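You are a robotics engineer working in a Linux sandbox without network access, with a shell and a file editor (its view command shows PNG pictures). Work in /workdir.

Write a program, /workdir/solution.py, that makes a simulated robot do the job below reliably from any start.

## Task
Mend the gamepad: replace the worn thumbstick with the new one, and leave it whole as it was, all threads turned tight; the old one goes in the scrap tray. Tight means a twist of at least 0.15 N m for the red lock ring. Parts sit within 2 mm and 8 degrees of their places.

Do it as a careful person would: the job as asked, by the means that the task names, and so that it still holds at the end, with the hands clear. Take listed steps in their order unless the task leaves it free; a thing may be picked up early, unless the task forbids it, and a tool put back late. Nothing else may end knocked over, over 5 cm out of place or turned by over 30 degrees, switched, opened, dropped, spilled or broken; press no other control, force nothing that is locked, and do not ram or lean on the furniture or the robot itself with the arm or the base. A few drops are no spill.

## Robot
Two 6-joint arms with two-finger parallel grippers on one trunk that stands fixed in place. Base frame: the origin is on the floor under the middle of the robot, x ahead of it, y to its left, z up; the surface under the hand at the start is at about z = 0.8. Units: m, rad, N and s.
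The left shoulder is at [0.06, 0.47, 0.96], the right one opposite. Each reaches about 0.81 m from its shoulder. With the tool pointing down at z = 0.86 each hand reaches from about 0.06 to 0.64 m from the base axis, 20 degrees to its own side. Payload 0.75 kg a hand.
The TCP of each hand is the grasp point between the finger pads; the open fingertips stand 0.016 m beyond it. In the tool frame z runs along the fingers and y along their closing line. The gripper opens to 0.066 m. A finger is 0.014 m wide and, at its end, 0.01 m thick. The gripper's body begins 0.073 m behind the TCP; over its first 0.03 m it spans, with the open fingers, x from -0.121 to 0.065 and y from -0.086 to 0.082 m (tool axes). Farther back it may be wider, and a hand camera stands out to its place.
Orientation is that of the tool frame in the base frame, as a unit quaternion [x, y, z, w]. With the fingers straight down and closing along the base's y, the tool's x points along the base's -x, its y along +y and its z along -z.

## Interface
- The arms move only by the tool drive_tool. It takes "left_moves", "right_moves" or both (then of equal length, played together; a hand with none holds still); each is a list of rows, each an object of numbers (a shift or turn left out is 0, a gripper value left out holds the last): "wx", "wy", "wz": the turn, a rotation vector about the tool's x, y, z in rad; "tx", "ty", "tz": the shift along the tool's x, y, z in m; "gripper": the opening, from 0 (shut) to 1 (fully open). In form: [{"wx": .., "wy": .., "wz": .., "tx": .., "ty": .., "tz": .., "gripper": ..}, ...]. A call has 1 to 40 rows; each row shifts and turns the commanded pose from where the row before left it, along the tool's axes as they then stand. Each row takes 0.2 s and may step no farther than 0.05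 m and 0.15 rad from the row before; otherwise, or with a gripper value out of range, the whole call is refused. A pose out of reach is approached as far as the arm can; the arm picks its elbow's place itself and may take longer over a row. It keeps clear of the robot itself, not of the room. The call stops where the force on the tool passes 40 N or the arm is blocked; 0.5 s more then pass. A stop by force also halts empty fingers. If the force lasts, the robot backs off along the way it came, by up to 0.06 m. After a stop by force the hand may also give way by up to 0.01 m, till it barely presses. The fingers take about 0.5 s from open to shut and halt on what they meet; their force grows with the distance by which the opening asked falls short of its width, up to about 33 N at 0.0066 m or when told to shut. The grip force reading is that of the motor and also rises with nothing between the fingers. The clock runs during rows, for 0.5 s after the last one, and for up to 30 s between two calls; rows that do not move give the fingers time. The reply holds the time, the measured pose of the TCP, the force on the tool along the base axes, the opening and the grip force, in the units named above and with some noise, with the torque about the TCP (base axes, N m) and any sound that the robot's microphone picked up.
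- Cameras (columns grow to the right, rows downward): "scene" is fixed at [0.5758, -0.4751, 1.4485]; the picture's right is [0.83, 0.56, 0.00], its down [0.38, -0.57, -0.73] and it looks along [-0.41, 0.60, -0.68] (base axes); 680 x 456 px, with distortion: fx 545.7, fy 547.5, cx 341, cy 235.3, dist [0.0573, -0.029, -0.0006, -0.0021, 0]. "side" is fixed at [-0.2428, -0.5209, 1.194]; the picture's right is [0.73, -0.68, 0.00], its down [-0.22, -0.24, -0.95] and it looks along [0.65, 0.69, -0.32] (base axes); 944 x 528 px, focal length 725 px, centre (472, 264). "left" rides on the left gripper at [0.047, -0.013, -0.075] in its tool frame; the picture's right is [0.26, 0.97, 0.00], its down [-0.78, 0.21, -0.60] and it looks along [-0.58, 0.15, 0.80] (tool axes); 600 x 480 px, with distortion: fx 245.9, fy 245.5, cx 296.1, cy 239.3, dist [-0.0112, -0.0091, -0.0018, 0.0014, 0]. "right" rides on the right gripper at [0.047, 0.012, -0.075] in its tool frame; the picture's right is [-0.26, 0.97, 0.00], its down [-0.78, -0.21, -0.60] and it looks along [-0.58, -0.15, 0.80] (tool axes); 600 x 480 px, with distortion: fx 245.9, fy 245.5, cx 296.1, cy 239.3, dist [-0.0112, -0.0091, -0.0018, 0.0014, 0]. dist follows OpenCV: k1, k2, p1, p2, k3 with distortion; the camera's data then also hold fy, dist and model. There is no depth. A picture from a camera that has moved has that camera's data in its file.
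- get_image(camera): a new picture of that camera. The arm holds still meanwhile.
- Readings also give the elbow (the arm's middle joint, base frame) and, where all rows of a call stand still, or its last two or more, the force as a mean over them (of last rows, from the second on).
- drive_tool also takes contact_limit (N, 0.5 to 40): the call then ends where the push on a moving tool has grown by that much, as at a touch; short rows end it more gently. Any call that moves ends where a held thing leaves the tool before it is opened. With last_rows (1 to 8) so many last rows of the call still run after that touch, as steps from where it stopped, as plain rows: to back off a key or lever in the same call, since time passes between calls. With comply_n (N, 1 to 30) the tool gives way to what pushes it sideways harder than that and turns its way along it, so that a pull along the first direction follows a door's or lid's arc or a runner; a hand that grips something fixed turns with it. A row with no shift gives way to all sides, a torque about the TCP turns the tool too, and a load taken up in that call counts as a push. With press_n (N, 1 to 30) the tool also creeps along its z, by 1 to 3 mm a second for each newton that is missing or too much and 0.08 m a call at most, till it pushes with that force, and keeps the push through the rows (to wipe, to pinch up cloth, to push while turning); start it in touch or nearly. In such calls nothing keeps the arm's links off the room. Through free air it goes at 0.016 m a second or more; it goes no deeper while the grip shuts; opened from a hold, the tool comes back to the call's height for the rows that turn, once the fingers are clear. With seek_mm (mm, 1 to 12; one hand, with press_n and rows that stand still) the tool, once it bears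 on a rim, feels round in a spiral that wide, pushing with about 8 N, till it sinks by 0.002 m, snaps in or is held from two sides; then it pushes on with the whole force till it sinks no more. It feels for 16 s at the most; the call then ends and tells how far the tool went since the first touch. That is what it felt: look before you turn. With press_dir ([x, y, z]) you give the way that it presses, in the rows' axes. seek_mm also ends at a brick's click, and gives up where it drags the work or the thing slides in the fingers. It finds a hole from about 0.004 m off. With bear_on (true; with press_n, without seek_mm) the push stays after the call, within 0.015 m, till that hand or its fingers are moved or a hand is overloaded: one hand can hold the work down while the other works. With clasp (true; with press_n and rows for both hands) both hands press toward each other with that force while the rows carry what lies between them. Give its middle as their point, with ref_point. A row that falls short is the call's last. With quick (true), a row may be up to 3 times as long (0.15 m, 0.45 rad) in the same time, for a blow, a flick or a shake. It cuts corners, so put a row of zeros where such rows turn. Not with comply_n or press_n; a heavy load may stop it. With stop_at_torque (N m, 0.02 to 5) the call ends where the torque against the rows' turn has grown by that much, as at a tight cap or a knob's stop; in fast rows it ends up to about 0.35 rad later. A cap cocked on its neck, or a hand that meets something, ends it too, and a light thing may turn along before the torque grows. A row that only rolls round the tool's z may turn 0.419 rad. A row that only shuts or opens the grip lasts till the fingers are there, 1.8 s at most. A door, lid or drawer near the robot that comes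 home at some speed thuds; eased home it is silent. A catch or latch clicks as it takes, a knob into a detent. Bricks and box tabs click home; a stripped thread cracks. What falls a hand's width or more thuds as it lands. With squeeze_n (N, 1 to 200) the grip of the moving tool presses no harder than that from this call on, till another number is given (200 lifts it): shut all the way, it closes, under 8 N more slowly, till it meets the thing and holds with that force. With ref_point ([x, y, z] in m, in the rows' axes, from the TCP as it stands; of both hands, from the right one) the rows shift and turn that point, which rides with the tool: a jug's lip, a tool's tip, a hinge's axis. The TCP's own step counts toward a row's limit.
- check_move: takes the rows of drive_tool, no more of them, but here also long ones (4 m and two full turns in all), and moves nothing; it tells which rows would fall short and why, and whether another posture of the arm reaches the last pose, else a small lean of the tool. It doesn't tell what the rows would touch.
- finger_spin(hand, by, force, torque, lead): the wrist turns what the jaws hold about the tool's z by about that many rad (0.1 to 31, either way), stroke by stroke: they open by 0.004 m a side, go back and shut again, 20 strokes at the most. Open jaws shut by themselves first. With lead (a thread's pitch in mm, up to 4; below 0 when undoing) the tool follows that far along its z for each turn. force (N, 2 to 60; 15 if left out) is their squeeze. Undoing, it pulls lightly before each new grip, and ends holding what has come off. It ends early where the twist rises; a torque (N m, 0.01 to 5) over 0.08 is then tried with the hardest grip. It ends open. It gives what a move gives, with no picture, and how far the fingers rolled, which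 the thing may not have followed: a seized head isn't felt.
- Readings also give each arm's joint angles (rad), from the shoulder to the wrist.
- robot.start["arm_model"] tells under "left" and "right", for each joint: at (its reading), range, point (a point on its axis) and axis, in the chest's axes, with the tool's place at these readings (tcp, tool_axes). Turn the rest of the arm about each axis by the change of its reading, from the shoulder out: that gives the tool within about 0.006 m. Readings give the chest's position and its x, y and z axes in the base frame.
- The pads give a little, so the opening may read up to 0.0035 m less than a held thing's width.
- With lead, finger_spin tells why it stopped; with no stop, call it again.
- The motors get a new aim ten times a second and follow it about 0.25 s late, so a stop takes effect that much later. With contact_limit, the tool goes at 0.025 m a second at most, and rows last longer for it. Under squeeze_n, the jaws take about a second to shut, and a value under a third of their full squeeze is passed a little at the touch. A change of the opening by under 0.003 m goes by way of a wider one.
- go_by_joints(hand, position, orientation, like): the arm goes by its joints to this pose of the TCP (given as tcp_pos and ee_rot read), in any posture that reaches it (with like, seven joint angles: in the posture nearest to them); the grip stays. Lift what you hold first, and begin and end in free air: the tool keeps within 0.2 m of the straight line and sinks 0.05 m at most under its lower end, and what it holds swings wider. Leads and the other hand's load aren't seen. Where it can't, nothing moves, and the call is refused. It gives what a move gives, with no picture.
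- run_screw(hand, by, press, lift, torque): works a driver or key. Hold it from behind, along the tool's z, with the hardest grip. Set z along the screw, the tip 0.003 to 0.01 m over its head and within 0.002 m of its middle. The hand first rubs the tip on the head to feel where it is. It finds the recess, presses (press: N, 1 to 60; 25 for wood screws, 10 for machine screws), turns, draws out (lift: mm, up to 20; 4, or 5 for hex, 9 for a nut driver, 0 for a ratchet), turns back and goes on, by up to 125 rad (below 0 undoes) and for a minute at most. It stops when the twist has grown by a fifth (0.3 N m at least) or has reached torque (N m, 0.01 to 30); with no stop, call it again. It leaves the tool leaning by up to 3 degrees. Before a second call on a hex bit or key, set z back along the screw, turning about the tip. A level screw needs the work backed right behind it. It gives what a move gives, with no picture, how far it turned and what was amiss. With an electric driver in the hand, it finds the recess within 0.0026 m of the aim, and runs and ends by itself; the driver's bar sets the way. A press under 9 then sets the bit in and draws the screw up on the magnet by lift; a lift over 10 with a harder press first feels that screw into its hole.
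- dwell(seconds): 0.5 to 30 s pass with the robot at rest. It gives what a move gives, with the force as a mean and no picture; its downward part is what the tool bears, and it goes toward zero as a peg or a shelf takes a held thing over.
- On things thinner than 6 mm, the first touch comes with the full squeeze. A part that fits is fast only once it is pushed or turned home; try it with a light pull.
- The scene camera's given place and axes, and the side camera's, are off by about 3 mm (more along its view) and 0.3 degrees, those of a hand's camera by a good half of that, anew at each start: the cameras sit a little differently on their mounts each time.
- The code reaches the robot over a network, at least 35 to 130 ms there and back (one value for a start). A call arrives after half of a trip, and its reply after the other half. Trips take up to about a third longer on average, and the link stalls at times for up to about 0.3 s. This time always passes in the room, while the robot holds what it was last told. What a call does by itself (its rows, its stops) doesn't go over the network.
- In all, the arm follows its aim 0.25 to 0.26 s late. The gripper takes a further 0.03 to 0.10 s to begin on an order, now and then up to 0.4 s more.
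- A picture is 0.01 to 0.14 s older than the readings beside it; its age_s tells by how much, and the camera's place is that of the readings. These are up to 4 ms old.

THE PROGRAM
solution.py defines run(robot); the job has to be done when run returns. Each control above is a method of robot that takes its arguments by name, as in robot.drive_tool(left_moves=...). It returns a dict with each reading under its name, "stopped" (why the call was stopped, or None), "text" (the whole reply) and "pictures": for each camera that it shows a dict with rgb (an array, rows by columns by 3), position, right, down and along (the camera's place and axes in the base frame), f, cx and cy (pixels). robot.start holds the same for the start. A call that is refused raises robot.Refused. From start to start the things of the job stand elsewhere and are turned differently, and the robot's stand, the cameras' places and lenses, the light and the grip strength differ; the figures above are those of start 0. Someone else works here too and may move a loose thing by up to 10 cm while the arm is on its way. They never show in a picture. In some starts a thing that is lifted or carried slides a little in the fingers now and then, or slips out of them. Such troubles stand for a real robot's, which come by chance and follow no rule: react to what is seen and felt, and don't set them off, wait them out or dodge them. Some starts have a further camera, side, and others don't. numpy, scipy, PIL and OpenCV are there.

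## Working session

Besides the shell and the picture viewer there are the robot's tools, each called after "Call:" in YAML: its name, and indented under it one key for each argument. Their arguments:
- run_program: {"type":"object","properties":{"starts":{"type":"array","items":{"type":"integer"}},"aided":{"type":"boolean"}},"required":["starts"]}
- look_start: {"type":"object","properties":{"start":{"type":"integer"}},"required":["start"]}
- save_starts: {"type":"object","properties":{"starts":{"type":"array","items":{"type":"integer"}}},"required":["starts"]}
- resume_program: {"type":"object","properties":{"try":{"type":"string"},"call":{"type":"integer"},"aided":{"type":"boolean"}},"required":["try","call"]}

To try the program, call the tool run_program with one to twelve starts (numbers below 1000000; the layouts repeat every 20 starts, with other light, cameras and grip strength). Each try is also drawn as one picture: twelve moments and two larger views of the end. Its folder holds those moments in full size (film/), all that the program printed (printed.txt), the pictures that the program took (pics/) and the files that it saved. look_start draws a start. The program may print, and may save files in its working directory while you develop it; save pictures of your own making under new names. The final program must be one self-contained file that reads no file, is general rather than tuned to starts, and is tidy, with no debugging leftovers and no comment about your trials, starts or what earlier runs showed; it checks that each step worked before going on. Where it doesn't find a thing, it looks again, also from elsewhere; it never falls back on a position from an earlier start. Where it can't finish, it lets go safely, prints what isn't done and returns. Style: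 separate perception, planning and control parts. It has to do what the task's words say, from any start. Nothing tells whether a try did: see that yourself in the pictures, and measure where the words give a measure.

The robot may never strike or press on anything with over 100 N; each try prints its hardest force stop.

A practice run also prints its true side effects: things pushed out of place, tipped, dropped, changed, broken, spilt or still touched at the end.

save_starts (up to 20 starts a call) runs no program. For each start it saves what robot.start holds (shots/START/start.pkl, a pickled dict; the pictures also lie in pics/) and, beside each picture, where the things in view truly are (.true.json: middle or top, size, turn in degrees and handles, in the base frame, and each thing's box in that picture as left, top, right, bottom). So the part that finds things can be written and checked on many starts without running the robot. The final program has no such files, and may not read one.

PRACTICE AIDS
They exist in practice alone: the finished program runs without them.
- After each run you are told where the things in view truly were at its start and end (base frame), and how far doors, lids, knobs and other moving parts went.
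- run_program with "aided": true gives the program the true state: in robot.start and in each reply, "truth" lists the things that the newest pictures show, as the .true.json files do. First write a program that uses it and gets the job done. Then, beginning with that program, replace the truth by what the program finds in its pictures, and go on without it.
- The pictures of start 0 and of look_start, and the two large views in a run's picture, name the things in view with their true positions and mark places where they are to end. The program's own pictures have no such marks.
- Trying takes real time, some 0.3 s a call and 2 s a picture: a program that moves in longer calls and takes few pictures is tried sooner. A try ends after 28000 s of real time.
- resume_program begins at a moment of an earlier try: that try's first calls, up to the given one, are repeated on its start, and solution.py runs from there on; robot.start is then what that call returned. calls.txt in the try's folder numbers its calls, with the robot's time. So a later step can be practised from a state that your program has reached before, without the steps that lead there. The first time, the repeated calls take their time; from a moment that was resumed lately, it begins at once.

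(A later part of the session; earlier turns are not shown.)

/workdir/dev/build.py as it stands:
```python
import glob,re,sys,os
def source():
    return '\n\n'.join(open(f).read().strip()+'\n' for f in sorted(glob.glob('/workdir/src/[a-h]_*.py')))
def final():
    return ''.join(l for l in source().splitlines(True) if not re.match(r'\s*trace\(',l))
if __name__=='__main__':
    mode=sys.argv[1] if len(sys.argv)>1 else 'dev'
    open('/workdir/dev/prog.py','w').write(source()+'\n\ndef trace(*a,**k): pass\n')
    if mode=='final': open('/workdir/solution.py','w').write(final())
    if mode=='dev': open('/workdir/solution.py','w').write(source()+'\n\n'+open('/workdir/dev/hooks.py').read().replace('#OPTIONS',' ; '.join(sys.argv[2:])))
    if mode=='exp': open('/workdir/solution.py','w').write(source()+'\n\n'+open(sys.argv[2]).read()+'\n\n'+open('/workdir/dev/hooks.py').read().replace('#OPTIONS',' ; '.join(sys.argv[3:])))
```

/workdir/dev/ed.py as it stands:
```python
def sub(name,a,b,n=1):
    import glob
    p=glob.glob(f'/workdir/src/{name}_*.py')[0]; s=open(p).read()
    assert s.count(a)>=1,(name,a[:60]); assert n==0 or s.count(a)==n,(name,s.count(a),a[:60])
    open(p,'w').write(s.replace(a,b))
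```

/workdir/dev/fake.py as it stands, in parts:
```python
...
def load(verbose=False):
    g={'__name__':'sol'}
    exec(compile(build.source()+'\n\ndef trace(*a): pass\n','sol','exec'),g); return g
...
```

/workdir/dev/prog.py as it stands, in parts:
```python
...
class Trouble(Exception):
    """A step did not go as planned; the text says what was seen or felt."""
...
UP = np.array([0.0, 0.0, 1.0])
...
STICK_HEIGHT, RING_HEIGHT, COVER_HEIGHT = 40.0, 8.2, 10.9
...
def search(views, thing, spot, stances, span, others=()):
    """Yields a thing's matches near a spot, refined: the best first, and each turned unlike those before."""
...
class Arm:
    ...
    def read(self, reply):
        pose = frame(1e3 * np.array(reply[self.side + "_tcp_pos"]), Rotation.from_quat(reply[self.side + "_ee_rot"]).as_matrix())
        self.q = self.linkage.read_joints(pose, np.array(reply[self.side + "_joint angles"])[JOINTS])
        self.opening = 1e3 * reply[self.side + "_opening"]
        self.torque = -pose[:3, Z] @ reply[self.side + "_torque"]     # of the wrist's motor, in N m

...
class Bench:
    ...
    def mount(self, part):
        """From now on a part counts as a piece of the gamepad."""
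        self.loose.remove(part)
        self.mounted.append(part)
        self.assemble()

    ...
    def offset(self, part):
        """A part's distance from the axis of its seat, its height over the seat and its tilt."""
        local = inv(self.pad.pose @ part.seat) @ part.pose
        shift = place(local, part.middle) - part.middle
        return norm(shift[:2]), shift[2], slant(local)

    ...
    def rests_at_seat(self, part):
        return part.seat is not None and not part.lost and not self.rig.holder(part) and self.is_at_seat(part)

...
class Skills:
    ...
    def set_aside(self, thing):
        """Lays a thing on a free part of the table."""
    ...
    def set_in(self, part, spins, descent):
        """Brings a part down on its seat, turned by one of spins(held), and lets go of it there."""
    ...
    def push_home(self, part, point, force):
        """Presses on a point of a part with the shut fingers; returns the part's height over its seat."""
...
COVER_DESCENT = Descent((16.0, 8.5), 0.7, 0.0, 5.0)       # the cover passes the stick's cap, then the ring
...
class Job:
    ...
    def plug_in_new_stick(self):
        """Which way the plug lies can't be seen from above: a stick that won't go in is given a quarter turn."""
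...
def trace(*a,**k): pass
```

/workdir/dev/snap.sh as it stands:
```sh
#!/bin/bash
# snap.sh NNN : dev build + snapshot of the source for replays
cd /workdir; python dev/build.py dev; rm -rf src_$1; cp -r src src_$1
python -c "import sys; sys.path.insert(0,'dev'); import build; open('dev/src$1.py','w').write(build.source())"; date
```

View /workdir/pics/a.png

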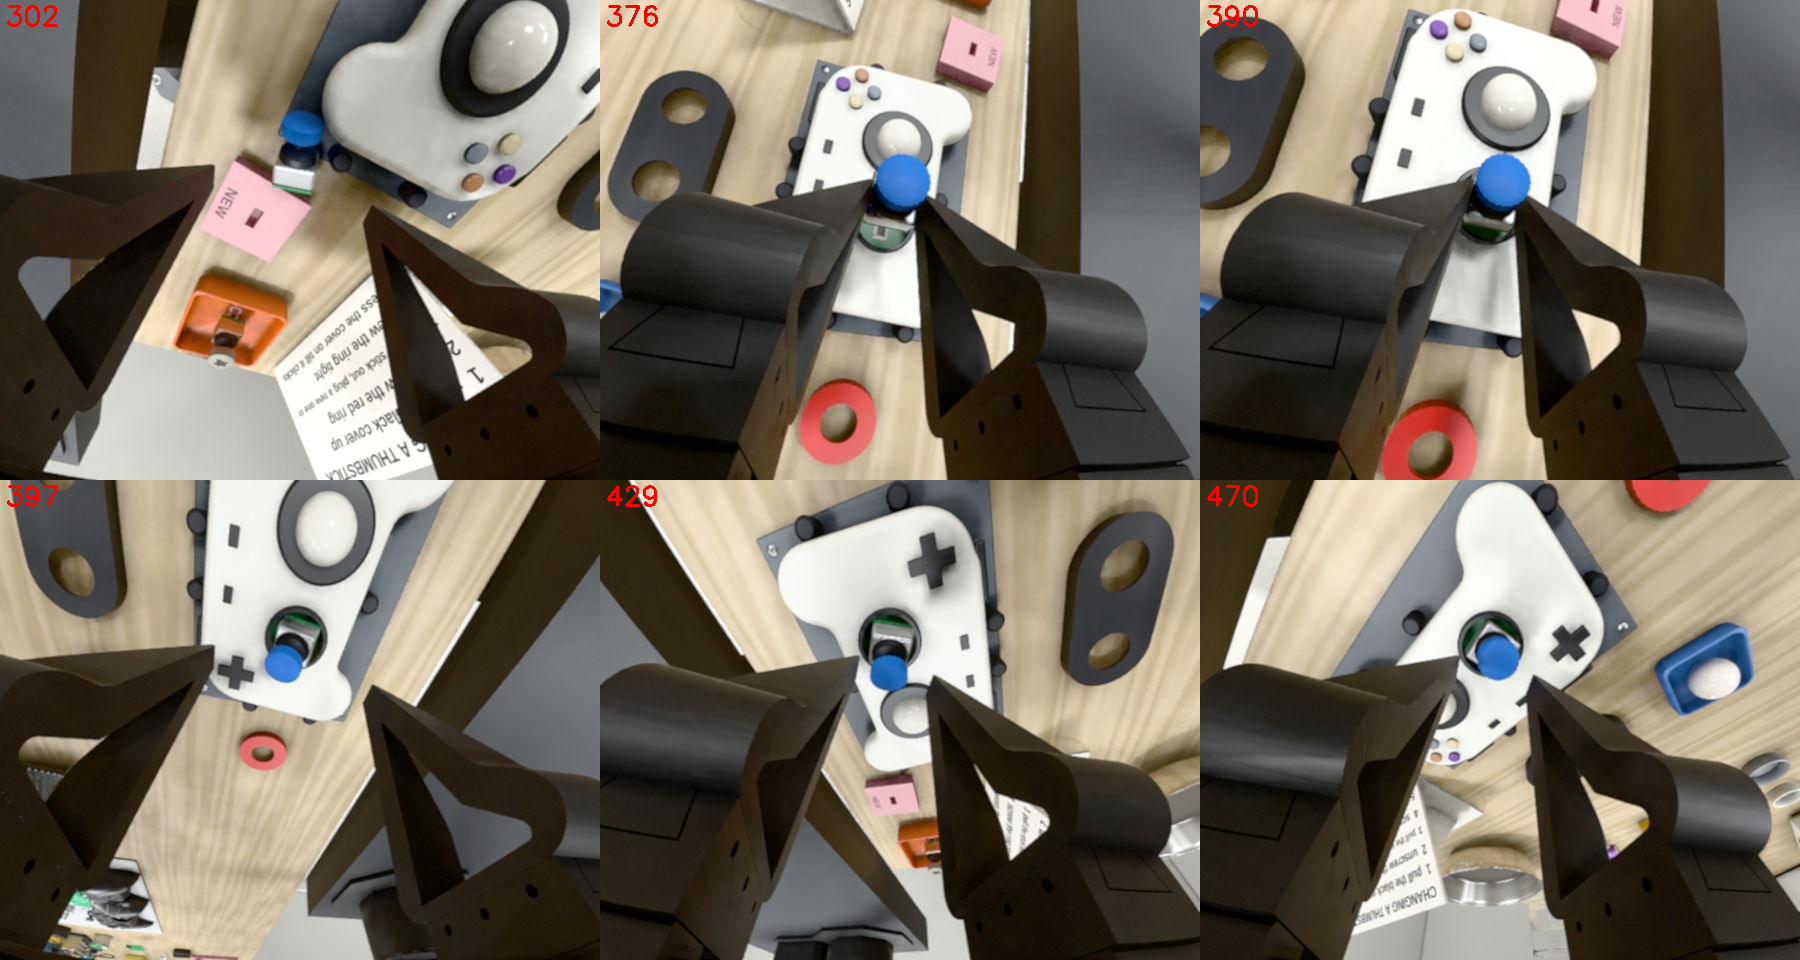

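```bash
cd /workdir; for d in runs/04[012]_start*; do python - $d <<'EOF'
import sys,re
t=open(sys.argv[1]+'/trace.txt').read()
m=re.search(r'(\d+) ===== plug_in_new_stick(.*?)(\d+) =====',t,re.S)
if not m: print(sys.argv[1],'-'); sys.exit()
s=m.group(2)
puts=re.findall(r'put new thumbstick height (\S+).*\n\d+ TRUTH new thumbstick \[(.*?)\] (\S+) (\d+)',s)
tilts=[int(x) for x in re.findall(r'offset .*\n\d+ TRUTH new thumbstick \[.*?\] \S+ (\d+)',s)]
print(sys.argv[1][5:],int(m.group(3))-int(m.group(1)),'presses',s.count('pressed'),'trouble',s.count('TROUBLE'),'puts',[(float(h),int(float(p.split()[2]))-36,int(float(y))%180) for h,p,y,_ in puts],'tilts',tilts)
EOF
done
```

```text
040_start143 102 presses 2 trouble 0 puts [(5.54, 6, 1)] tilts [7, 7, 3, 2, 2, 1]
runs/040_start144 -
040_start145 94 presses 2 trouble 0 puts [(6.37, 7, 89)] tilts [4, 4, 3, 7, 7, 1]
040_start147 77 presses 1 trouble 0 puts [(14.11, 14, 0), (5.79, 6, 0)] tilts [6, 6, 2]
040_start151 71 presses 1 trouble 0 puts [(4.8, 6, 3)] tilts [9, 9, 1]
040_start154 54 presses 1 trouble 0 puts [(4.28, 5, 0)] tilts [4, 4, 1]
040_start155 65 presses 1 trouble 0 puts [(3.96, 5, 1)] tilts [5, 5, 0]
040_start156 136 presses 1 trouble 1 puts [(0.06, -25, 91), (5.67, 6, 178)] tilts [4, 4, 2]
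040_start159 161 presses 2 trouble 1 puts [(0.0, -25, 91), (7.16, 8, 89)] tilts [5, 6, 4, 4, 4, 3]
040_start162 124 presses 1 trouble 1 puts [(-0.84, -25, 89), (4.54, 5, 179)] tilts [5, 5, 3]
040_start169 57 presses 1 trouble 0 puts [(3.57, 4, 2)] tilts [1, 1, 0]
040_start170 100 presses 2 trouble 0 puts [(5.98, 7, 91)] tilts [2, 2, 1, 5, 5, 0]
041_start200 92 presses 2 trouble 0 puts [(7.17, 7, 91)] tilts [1, 1, 2, 6, 6, 3]
041_start201 53 presses 1 trouble 0 puts [(5.18, 6, 1)] tilts [6, 6, 1]
041_start202 589 presses 0 trouble 9 puts [(9.22, -23, 91), (9.5, -24, 91), (7.15, -26, 91), (8.66, -24, 90), (7.01, -25, 90), (8.9, -24, 90), (9.0, -24, 90), (7.29, -25, 90), (7.71, -25, 91), (7.6, -25, 90), (7.67, -25, 89), (7.52, -25, 88), (7.63, -26, 90), (7.9, -25, 90), (7.48, -25, 90), (7.59, -25, 90), (7.59, -25, 90), (7.37, -25, 91), (7.51, -25, 91), (7.76, -25, 91), (7.73, -25, 89), (7.62, -25, 91), (7.48, -25, 89), (7.73, -25, 89), (7.78, -25, 89), (7.51, -26, 91), (7.77, -25, 90), (7.56, -25, 90), (7.52, -25, 90), (7.86, -25, 90), (7.79, -25, 91), (7.76, -25, 90), (8.03, -25, 90), (8.19, -25, 90), (7.3, -26, 91), (7.52, -25, 91), (7.38, -26, 89), (7.67, -25, 89), (7.47, -26, 91), (7.65, -25, 91), (8.37, -25, 92), (7.33, -26, 90), (7.56, -25, 90), (7.96, -25, 90), (7.63, -25, 90), (8.06, -25, 90), (8.02, -25, 90), (7.87, -25, 90), (8.54, -25, 90), (7.34, -25, 91), (7.69, -25, 90), (7.85, -25, 90), (8.12, -25, 90), (7.97, -25, 90), (7.83, -25, 92), (7.84, -25, 92), (7.39, -26, 91), (7.15, -26, 91), (7.53, -25, 90), (11.99, -21, 91), (8.14, -25, 91), (9.07, -24, 92), (8.31, -26, 92)] tilts []
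041_start203 62 presses 1 trouble 0 puts [(5.54, 5, 179)] tilts [4, 4, 1]
041_start204 108 presses 2 trouble 0 puts [(6.91, 7, 91)] tilts [1, 1, 4, 8, 8, 0]
041_start205 137 presses 3 trouble 0 puts [(6.13, 7, 89)] tilts [1, 1, 2, 6, 6, 4, 3, 3, 1]
041_start206 141 presses 2 trouble 1 puts [(10.43, 9, 86), (9.36, 10, 94), (7.79, 8, 94)] tilts [7, 7, 2, 5, 5, 0]
runs/041_start207 -
runs/041_start208 -
041_start209 62 presses 1 trouble 0 puts [(3.46, 4, 0)] tilts [2, 2, 0]
041_start210 145 presses 3 trouble 0 puts [(7.04, 7, 91)] tilts [9, 9, 4, 3, 3, 2, 2, 2, 0]
041_start211 80 presses 1 trouble 0 puts [(3.68, 5, 179)] tilts [6, 6, 1]
042_start202 105 presses 1 trouble 1 puts [(5.63, -25, 90), (5.79, 7, 179)] tilts [4, 4, 0]
042_start207 220 presses 0 trouble 9 puts [] tilts []
042_start208 68 presses 1 trouble 0 puts [(4.41, 6, 2)] tilts [5, 5, 1]
042_start209 96 presses 2 trouble 0 puts [(7.28, 7, 91)] tilts [4, 4, 2, 2, 2, 0]
042_start212 58 presses 1 trouble 0 puts [(5.59, 5, 179)] tilts [5, 5, 2]
042_start213 93 presses 2 trouble 0 puts [(5.76, 7, 89)] tilts [2, 2, 2, 6, 6, 2]
042_start214 65 presses 1 trouble 0 puts [(3.45, 4, 0)] tilts [1, 1, 0]
042_start215 59 presses 1 trouble 0 puts [(5.99, 5, 178)] tilts [2, 2, 0]
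042_start216 142 presses 2 trouble 1 puts [(-0.36, -26, 90), (7.37, 8, 5)] tilts [10, 10, 4, 2, 2, 0]
042_start217 75 presses 1 trouble 0 puts [(3.73, 4, 0)] tilts [1, 1, 0]
042_start218 100 presses 2 trouble 0 puts [(5.06, 7, 1)] tilts [6, 6, 4, 1, 1, 1]
042_start219 359 presses 5 trouble 4 puts [(-0.5, -25, 89), (3.27, 8, 90), (12.73, 13, 92), (12.86, 13, 92), (13.4, 14, 92), (7.26, 7, 92)] tilts [5, 20, 25, 19, 19, 24, 11, 19, 1, 1, 2, 4, 4, 0]
```

```bash
cd /workdir; for r in 042_start218 042_start216 040_start143 041_start205; do echo $r; awk '/===== plug_in/,/===== screw/' runs/$r/trace.txt | grep "TRUTH\|HEARD\|pressed\|offset\|put " | tail -n 22 | cut -c1-90; done
```

```text
042_start218
311 TRUTH new thumbstick [-79. -86.  20.] 17.00 0
320 TRUTH new thumbstick [-1. 26. 53.] 1.00 2
330 put new thumbstick height 5.06 [ 0.7 -0.1 -5.1]
330 TRUTH new thumbstick [-1. 26. 43.] 1.00 1
334 offset 1.90 5.93 0.11
334 TRUTH new thumbstick [-1. 28. 43.] 1.00 6
337 offset 1.87 7.49 0.15
337 TRUTH new thumbstick [-1. 28. 43.] 1.00 6
348 HEARD snap
348 pressed 1.88 1.12 0.15
351 offset 1.24 2.54 0.12
351 TRUTH new thumbstick [-1. 28. 37.] 1.00 4
365 TRUTH new thumbstick [-1. 27. 37.] 1.00 0
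370 offset 0.28 0.55 0.06
370 TRUTH new thumbstick [ 1. 26. 36.] -6.00 1
373 offset 0.28 1.15 0.07
373 TRUTH new thumbstick [ 1. 26. 36.] -6.00 1
383 pressed 0.28 -0.33 0.07
386 offset 0.47 1.19 0.06
386 TRUTH new thumbstick [ 1. 26. 36.] -5.00 1
042_start216
314 TRUTH new thumbstick [ 78. 208.  10.] -90.00 91
318 TRUTH new thumbstick [ 78. 208.  10.] -90.00 90
340 TRUTH new thumbstick [ 79. 208.  11.] 270.00 90
352 TRUTH new thumbstick [-1. 26. 52.] 184.00 0
362 put new thumbstick height 7.37 [ 0.7  0.7 -7.4]
362 TRUTH new thumbstick [-1. 25. 44.] 185.00 1
366 offset 2.36 7.28 0.14
366 TRUTH new thumbstick [-1. 28. 43.] 185.00 10
370 offset 2.39 7.94 0.19
370 TRUTH new thumbstick [-1. 28. 43.] 185.00 10
383 HEARD snap
383 pressed 2.36 1.18 0.19
386 offset 1.92 3.88 0.11
386 TRUTH new thumbstick [-2. 28. 37.] 183.00 4
399 TRUTH new thumbstick [-2. 27. 37.] 183.00 2
404 offset 0.95 1.11 0.05
404 TRUTH new thumbstick [ 1. 26. 37.] 174.00 2
407 offset 0.96 1.74 0.06
407 TRUTH new thumbstick [ 1. 26. 37.] 174.00 2
416 pressed 0.95 -0.73 0.06
419 offset 0.45 0.22 0.03
419 TRUTH new thumbstick [ 1. 26. 36.] 175.00 0
040_start143
294 TRUTH new thumbstick [ -26. -114.   20.] 183.00 0
309 TRUTH new thumbstick [ 0. 24. 51.] 181.00 1
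320 put new thumbstick height 5.54 [ 0.5  0.5 -5.5]
320 TRUTH new thumbstick [ 1. 24. 42.] 181.00 0
324 offset 1.95 6.06 0.14
324 TRUTH new thumbstick [ 1. 27. 42.] 181.00 7
327 offset 2.31 7.98 0.14
327 TRUTH new thumbstick [ 1. 27. 42.] 181.00 7
335 HEARD snap
335 pressed 2.31 0.90 0.14
338 offset 1.66 3.58 0.08
338 TRUTH new thumbstick [-1. 27. 37.] 181.00 3
356 TRUTH new thumbstick [-1. 26. 37.] 181.00 2
361 offset 0.75 1.58 0.06
361 TRUTH new thumbstick [ 1. 26. 37.] 174.00 2
364 offset 0.92 2.58 0.05
364 TRUTH new thumbstick [ 1. 26. 37.] 174.00 2
376 pressed 0.92 -0.64 0.05
379 offset 0.60 0.95 0.03
379 TRUTH new thumbstick [ 0. 26. 36.] 175.00 1
041_start205
348 offset 0.49 6.57 0.02
348 TRUTH new thumbstick [ 0. 26. 43.] 269.00 1
362 pressed 0.49 5.73 0.02
365 offset 1.03 7.21 0.07
365 TRUTH new thumbstick [-1. 27. 43.] 269.00 2
379 TRUTH new thumbstick [ 0. 26. 43.] 269.00 1
384 offset 1.63 7.14 0.13
384 TRUTH new thumbstick [ 1. 27. 43.] 182.00 6
387 offset 1.65 7.59 0.15
387 TRUTH new thumbstick [ 1. 27. 43.] 182.00 6
395 HEARD snap
395 pressed 1.64 0.89 0.15
398 offset 1.90 4.02 0.12
398 TRUTH new thumbstick [ 0. 27. 37.] 182.00 4
413 TRUTH new thumbstick [ 0. 26. 37.] 182.00 1
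418 offset 1.16 2.09 0.08
418 TRUTH new thumbstick [ 1. 26. 37.] 174.00 3
421 offset 1.01 2.21 0.09
421 TRUTH new thumbstick [ 1. 26. 37.] 174.00 3
431 pressed 1.01 -1.01 0.09
434 offset 0.49 0.92 0.06
434 TRUTH new thumbstick [ 1. 26. 36.] 175.00 1
```

```bash
cd /workdir; for d in runs/04[012]_start*; do python - $d <<'EOF'
import sys,re
t=open(sys.argv[1]+'/trace.txt').read()
out=[]
for st in('plug_in_new_stick','press_cover_on'):
    m=re.search(r'(\d+) ===== '+st+r'(.*?)(\d+) =====',t,re.S)
    if not m: continue
    s=m.group(2)
    ev=re.findall(r'HEARD (\w+)|pressed \S+ (\S+) .*?offset \S+ (\S+) \S+\n\d+ TRUTH [a-z ]+\[.*?(\d+)\.\]',s,re.S)
    out.append(' '.join(e[0] or f'({float(e[1]):.1f},{float(e[2]):.1f},{e[3]})' for e in ev))
print(sys.argv[1][5:],' | '.join(out))
EOF
done
```

```text
040_start143 snap (0.9,3.6,37) (-0.6,0.9,36) | snap (-0.5,0.2,37)
040_start144 
040_start145 (5.7,6.3,43) snap (0.6,0.7,36) | snap (-0.4,-0.1,37)
040_start147 snap (0.2,1.7,36) | snap (-0.5,0.0,37)
040_start151 snap (0.6,0.9,36) | snap (0.4,-0.1,37)
040_start154 snap (-0.0,-0.3,36) | snap (-0.8,-0.1,37)
040_start155 snap (-0.2,0.6,36) | snap (-0.4,-0.1,37)
040_start156 snap (-0.3,1.5,36) | snap (-1.3,0.0,37)
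040_start159 (6.9,5.8,43) snap (0.7,2.3,37) | snap (-0.4,0.0,37)
040_start162 snap (0.6,2.0,37) | snap (-0.8,0.2,37)
040_start169 snap (-1.1,0.9,36) | snap (-1.1,0.2,37)
040_start170 (6.3,6.5,43) snap (-0.3,-0.1,36) | snap (-0.2,-0.2,37)
041_start200 (5.6,7.1,43) snap (0.3,2.5,37) | snap (-1.2,0.1,37)
041_start201 snap (-0.3,0.9,36) | snap (-0.6,0.0,37)
041_start202 
041_start203 snap (-0.5,0.5,36) | snap (-1.1,-0.1,37)
041_start204 (6.2,7.5,43) snap (-0.1,1.4,36) | snap (-0.1,-0.1,37)
041_start205 (5.7,7.2,43) snap (0.9,4.0,37) (-1.0,0.9,36) | snap (-0.6,-0.2,37)
041_start206 (5.7,7.1,43) snap (-0.8,0.6,36) | snap (-0.9,-0.2,37)
041_start207 
041_start208 
041_start209 snap (-1.0,0.8,36) | 
041_start210 (6.9,7.9,43) snap (0.4,2.5,36) (-0.2,0.7,36) | snap (0.1,0.0,37)
041_start211 snap (1.0,0.5,37) | snap (-0.1,-0.5,37)
042_start202 snap (-0.7,0.8,36) | snap (-0.6,0.1,37)
042_start207 
042_start208 snap (-0.3,1.9,36) | snap (-0.7,-0.1,37)
042_start209 (5.8,6.5,43) snap (-0.8,0.7,36) | snap (-0.3,0.1,37)
042_start212 snap (0.3,2.2,36) | snap (-0.6,0.0,37)
042_start213 (6.3,6.4,43) snap (0.4,1.5,36) | snap (-0.5,-0.1,37)
042_start214 snap (-1.4,0.2,36) | snap (-1.4,-0.0,37)
042_start215 snap (-1.2,0.1,36) | snap (-0.8,0.3,37)
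042_start216 snap (1.2,3.9,37) (-0.7,0.2,36) | snap (-0.6,0.1,37)
042_start217 snap (-0.4,0.5,36) | snap (-0.5,0.1,37)
042_start218 snap (1.1,2.5,37) (-0.3,1.2,36) | snap (0.3,0.0,37)
042_start219 (6.8,8.7,41) (5.2,2.7,41) (6.2,4.9,43) (6.6,6.7,43) snap (0.4,1.5,36) | snap (0.3,-0.1,37)
```

```bash
cd /workdir; for r in 042_start218 042_start216 040_start143 041_start205 042_start212; do echo $r; awk '/===== press_cover/,/===== end/' runs/$r/trace.txt | grep "TRUTH\|HEARD\|pressed\|offset\|put " | tail -n 10 | cut -c1-60 | tr '\n' ';'; echo; done; cat dev/ed.py
```

```text
042_start218
559 put cover height 1.04 [-0.3  0.3 -1. ];559 TRUTH cover [ 0. -1. 38.] -3.00 1;563 offset 0.33 1.19 0.01;563 TRUTH cover [ 0.  0. 38.] -3.00 0;566 offset 0.34 1.15 0.01;566 TRUTH cover [ 0.  0. 38.] -3.00 0;571 HEARD snap;573 pressed 0.34 0.34 0.01;576 offset 0.09 0.00 0.01;576 TRUTH cover [ 0.  0. 37.] -3.00 0;
042_start216
605 HEARD snap;608 put cover height 0.18 [ 0.   0.  -0.2];608 TRUTH cover [ 0.  0. 37.] 1.00 0;612 offset 0.10 0.02 0.02;612 TRUTH cover [ 0.  0. 37.] 1.00 0;615 offset 0.08 0.09 0.01;615 TRUTH cover [ 0.  0. 37.] 1.00 0;630 pressed 0.07 -0.63 0.01;633 offset 0.07 0.15 0.01;633 TRUTH cover [-1.  1. 37.] 1.00 0;
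040_start143
592 HEARD snap;594 put cover height 0.35 [-0.1  0.1 -0.3];594 TRUTH cover [ 1.  1. 37.] 0.00 1;598 offset 0.16 0.27 0.01;598 TRUTH cover [ 1.  1. 37.] 0.00 0;601 offset 0.14 0.21 0.01;601 TRUTH cover [ 1.  1. 37.] 0.00 0;611 pressed 0.13 -0.51 0.01;614 offset 0.15 0.23 0.01;614 TRUTH cover [-1.  1. 37.] 0.00 0;
041_start205
614 HEARD snap;616 put cover height 0.37 [-0.1  0.1 -0.4];616 TRUTH cover [ 0.  0. 37.] 0.00 1;620 offset 0.09 -0.13 0.02;620 TRUTH cover [ 0.  0. 37.] 0.00 0;623 offset 0.09 -0.18 0.02;623 TRUTH cover [ 0.  0. 37.] 0.00 0;639 pressed 0.09 -0.57 0.02;642 offset 0.11 -0.19 0.02;642 TRUTH cover [ 0.  1. 37.] 0.00 0;
042_start212
530 HEARD snap;532 put cover height 0.17 [ 0.   0.2 -0.2];532 TRUTH cover [ 0.  1. 37.] 0.00 1;536 offset 0.06 0.23 0.01;536 TRUTH cover [ 0.  0. 37.] 0.00 0;539 offset 0.08 0.16 0.00;539 TRUTH cover [ 0.  0. 37.] 0.00 0;550 pressed 0.07 -0.57 0.00;553 offset 0.09 0.03 0.01;553 TRUTH cover [-1.  1. 37.] 0.00 0;
def sub(name,a,b,n=1):
    import glob
    p=glob.glob(f'/workdir/src/{name}_*.py')[0]; s=open(p).read()
    assert s.count(a)>=1,(name,a[:60]); assert n==0 or s.count(a)==n,(name,s.count(a),a[:60])
    open(p,'w').write(s.replace(a,b))
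```

```bash
cd /workdir/dev; python - <<'EOF'
from ed import sub
sub('g','''        """Presses on a point of a part with the shut fingers; returns the part's height over its seat."""''',
'''        """Presses on a point of a part with the shut fingers; returns its height over its seat, as felt and seen."""''')
sub('g','''        trace("note", "pressed", *self.bench.offset(part))
''','''        felt = self.bench.offset(part)[1]
        trace("note", "pressed", *self.bench.offset(part))
''')
sub('g','''        return self.bench.offset(part)[1]

    # ---- turning''','''        return (felt + self.bench.offset(part)[1]) / 2

    def click_in(self, part, point):
        """Presses on a part, again and harder if it is nearly home; tells whether it has clicked into its seat."""
        for force in (16, 24):
            height = self.push_home(part, point, force)
            if height < 1.5 if self.rig.latched else height > 4:
                break
        if self.rig.latched and height > 3:
            raise Trouble(f"the {part.name} has clicked, but stands {height:.0f} mm proud")
        return self.rig.latched

    # ---- turning''')
sub('g','''        """Brings a part down on its seat, turned by one of spins(held), and lets go of it there."""
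''','''        """Brings a part down on its seat, turned by one of spins(held), and lets go of it there."""
        self.rig.heard = ""
''')
sub('h','''        if not self.bench.rests_at_seat(self.new):
''','''        if not (self.rig.latched or self.bench.rests_at_seat(self.new)):
''')
sub('h','''            if self.hands.push_home(self.new, STICK_HEIGHT * UP, 16) < 2.5:
''','''            if self.hands.click_in(self.new, STICK_HEIGHT * UP):
''')
sub('h','''        if not self.bench.rests_at_seat(self.cover):
            self.rig.heard = ""
            self.hands.set_in(self.cover, lambda held: np.zeros(1), COVER_DESCENT)
        for force in (16, 24):
            seated = self.hands.push_home(self.cover, np.array([0, 2, COVER_HEIGHT]), force) < 1.5
            if seated and self.rig.latched:
                return self.bench.mount(self.cover)
        if not seated:
            self.hands.set_aside(self.cover)
''','''        if not (self.rig.latched or self.bench.rests_at_seat(self.cover)):
            self.hands.set_in(self.cover, lambda held: np.zeros(1), COVER_DESCENT)
        if self.hands.click_in(self.cover, np.array([0, 2, COVER_HEIGHT])):
            return self.bench.mount(self.cover)
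        if self.bench.offset(self.cover)[1] > 1.5:
            self.hands.set_aside(self.cover)
''')
EOF
grep -n "heard" ../src/*.py
```

```text
../src/e_control.py:208:        heard = self.rig.heard
../src/e_control.py:211:            if self.rig.heard == heard:
../src/e_control.py:373:        self.robot, self.room, self.heard = robot, Room(), ""
../src/e_control.py:386:        self.heard += str(reply.get("heard") or "")
../src/e_control.py:391:        return self.heard.rfind("snap") > self.heard.rfind("pop")
../src/g_skills.py:264:        self.rig.heard = ""
```

```bash
cd /workdir/dev; python - <<'EOF'
from ed import sub
sub('g','''        self.rig.heard = ""
''','')
sub('f','''        """From now on a part counts as a piece of the gamepad."""
''','''        """From now on a part counts as a piece of the gamepad, and its click no longer matters."""
        self.rig.heard = ""
''')
EOF
cd ..; dev/snap.sh 044; python -m pyflakes solution.py 2>&1 | head; python - <<'EOF'
import pickle,glob,collections
c=collections.Counter()
for f in glob.glob('/workdir/runs/04[012]*/log.pkl'):
    for n,kw,r in pickle.load(open(f,'rb')):
        if r.get('heard'): c[str(r['heard'])]+=1
print(c)
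EOF
```

```text
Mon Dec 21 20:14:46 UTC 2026
python3.13: No module named pyflakes
Counter({'pop': 67, 'snap': 61})
```

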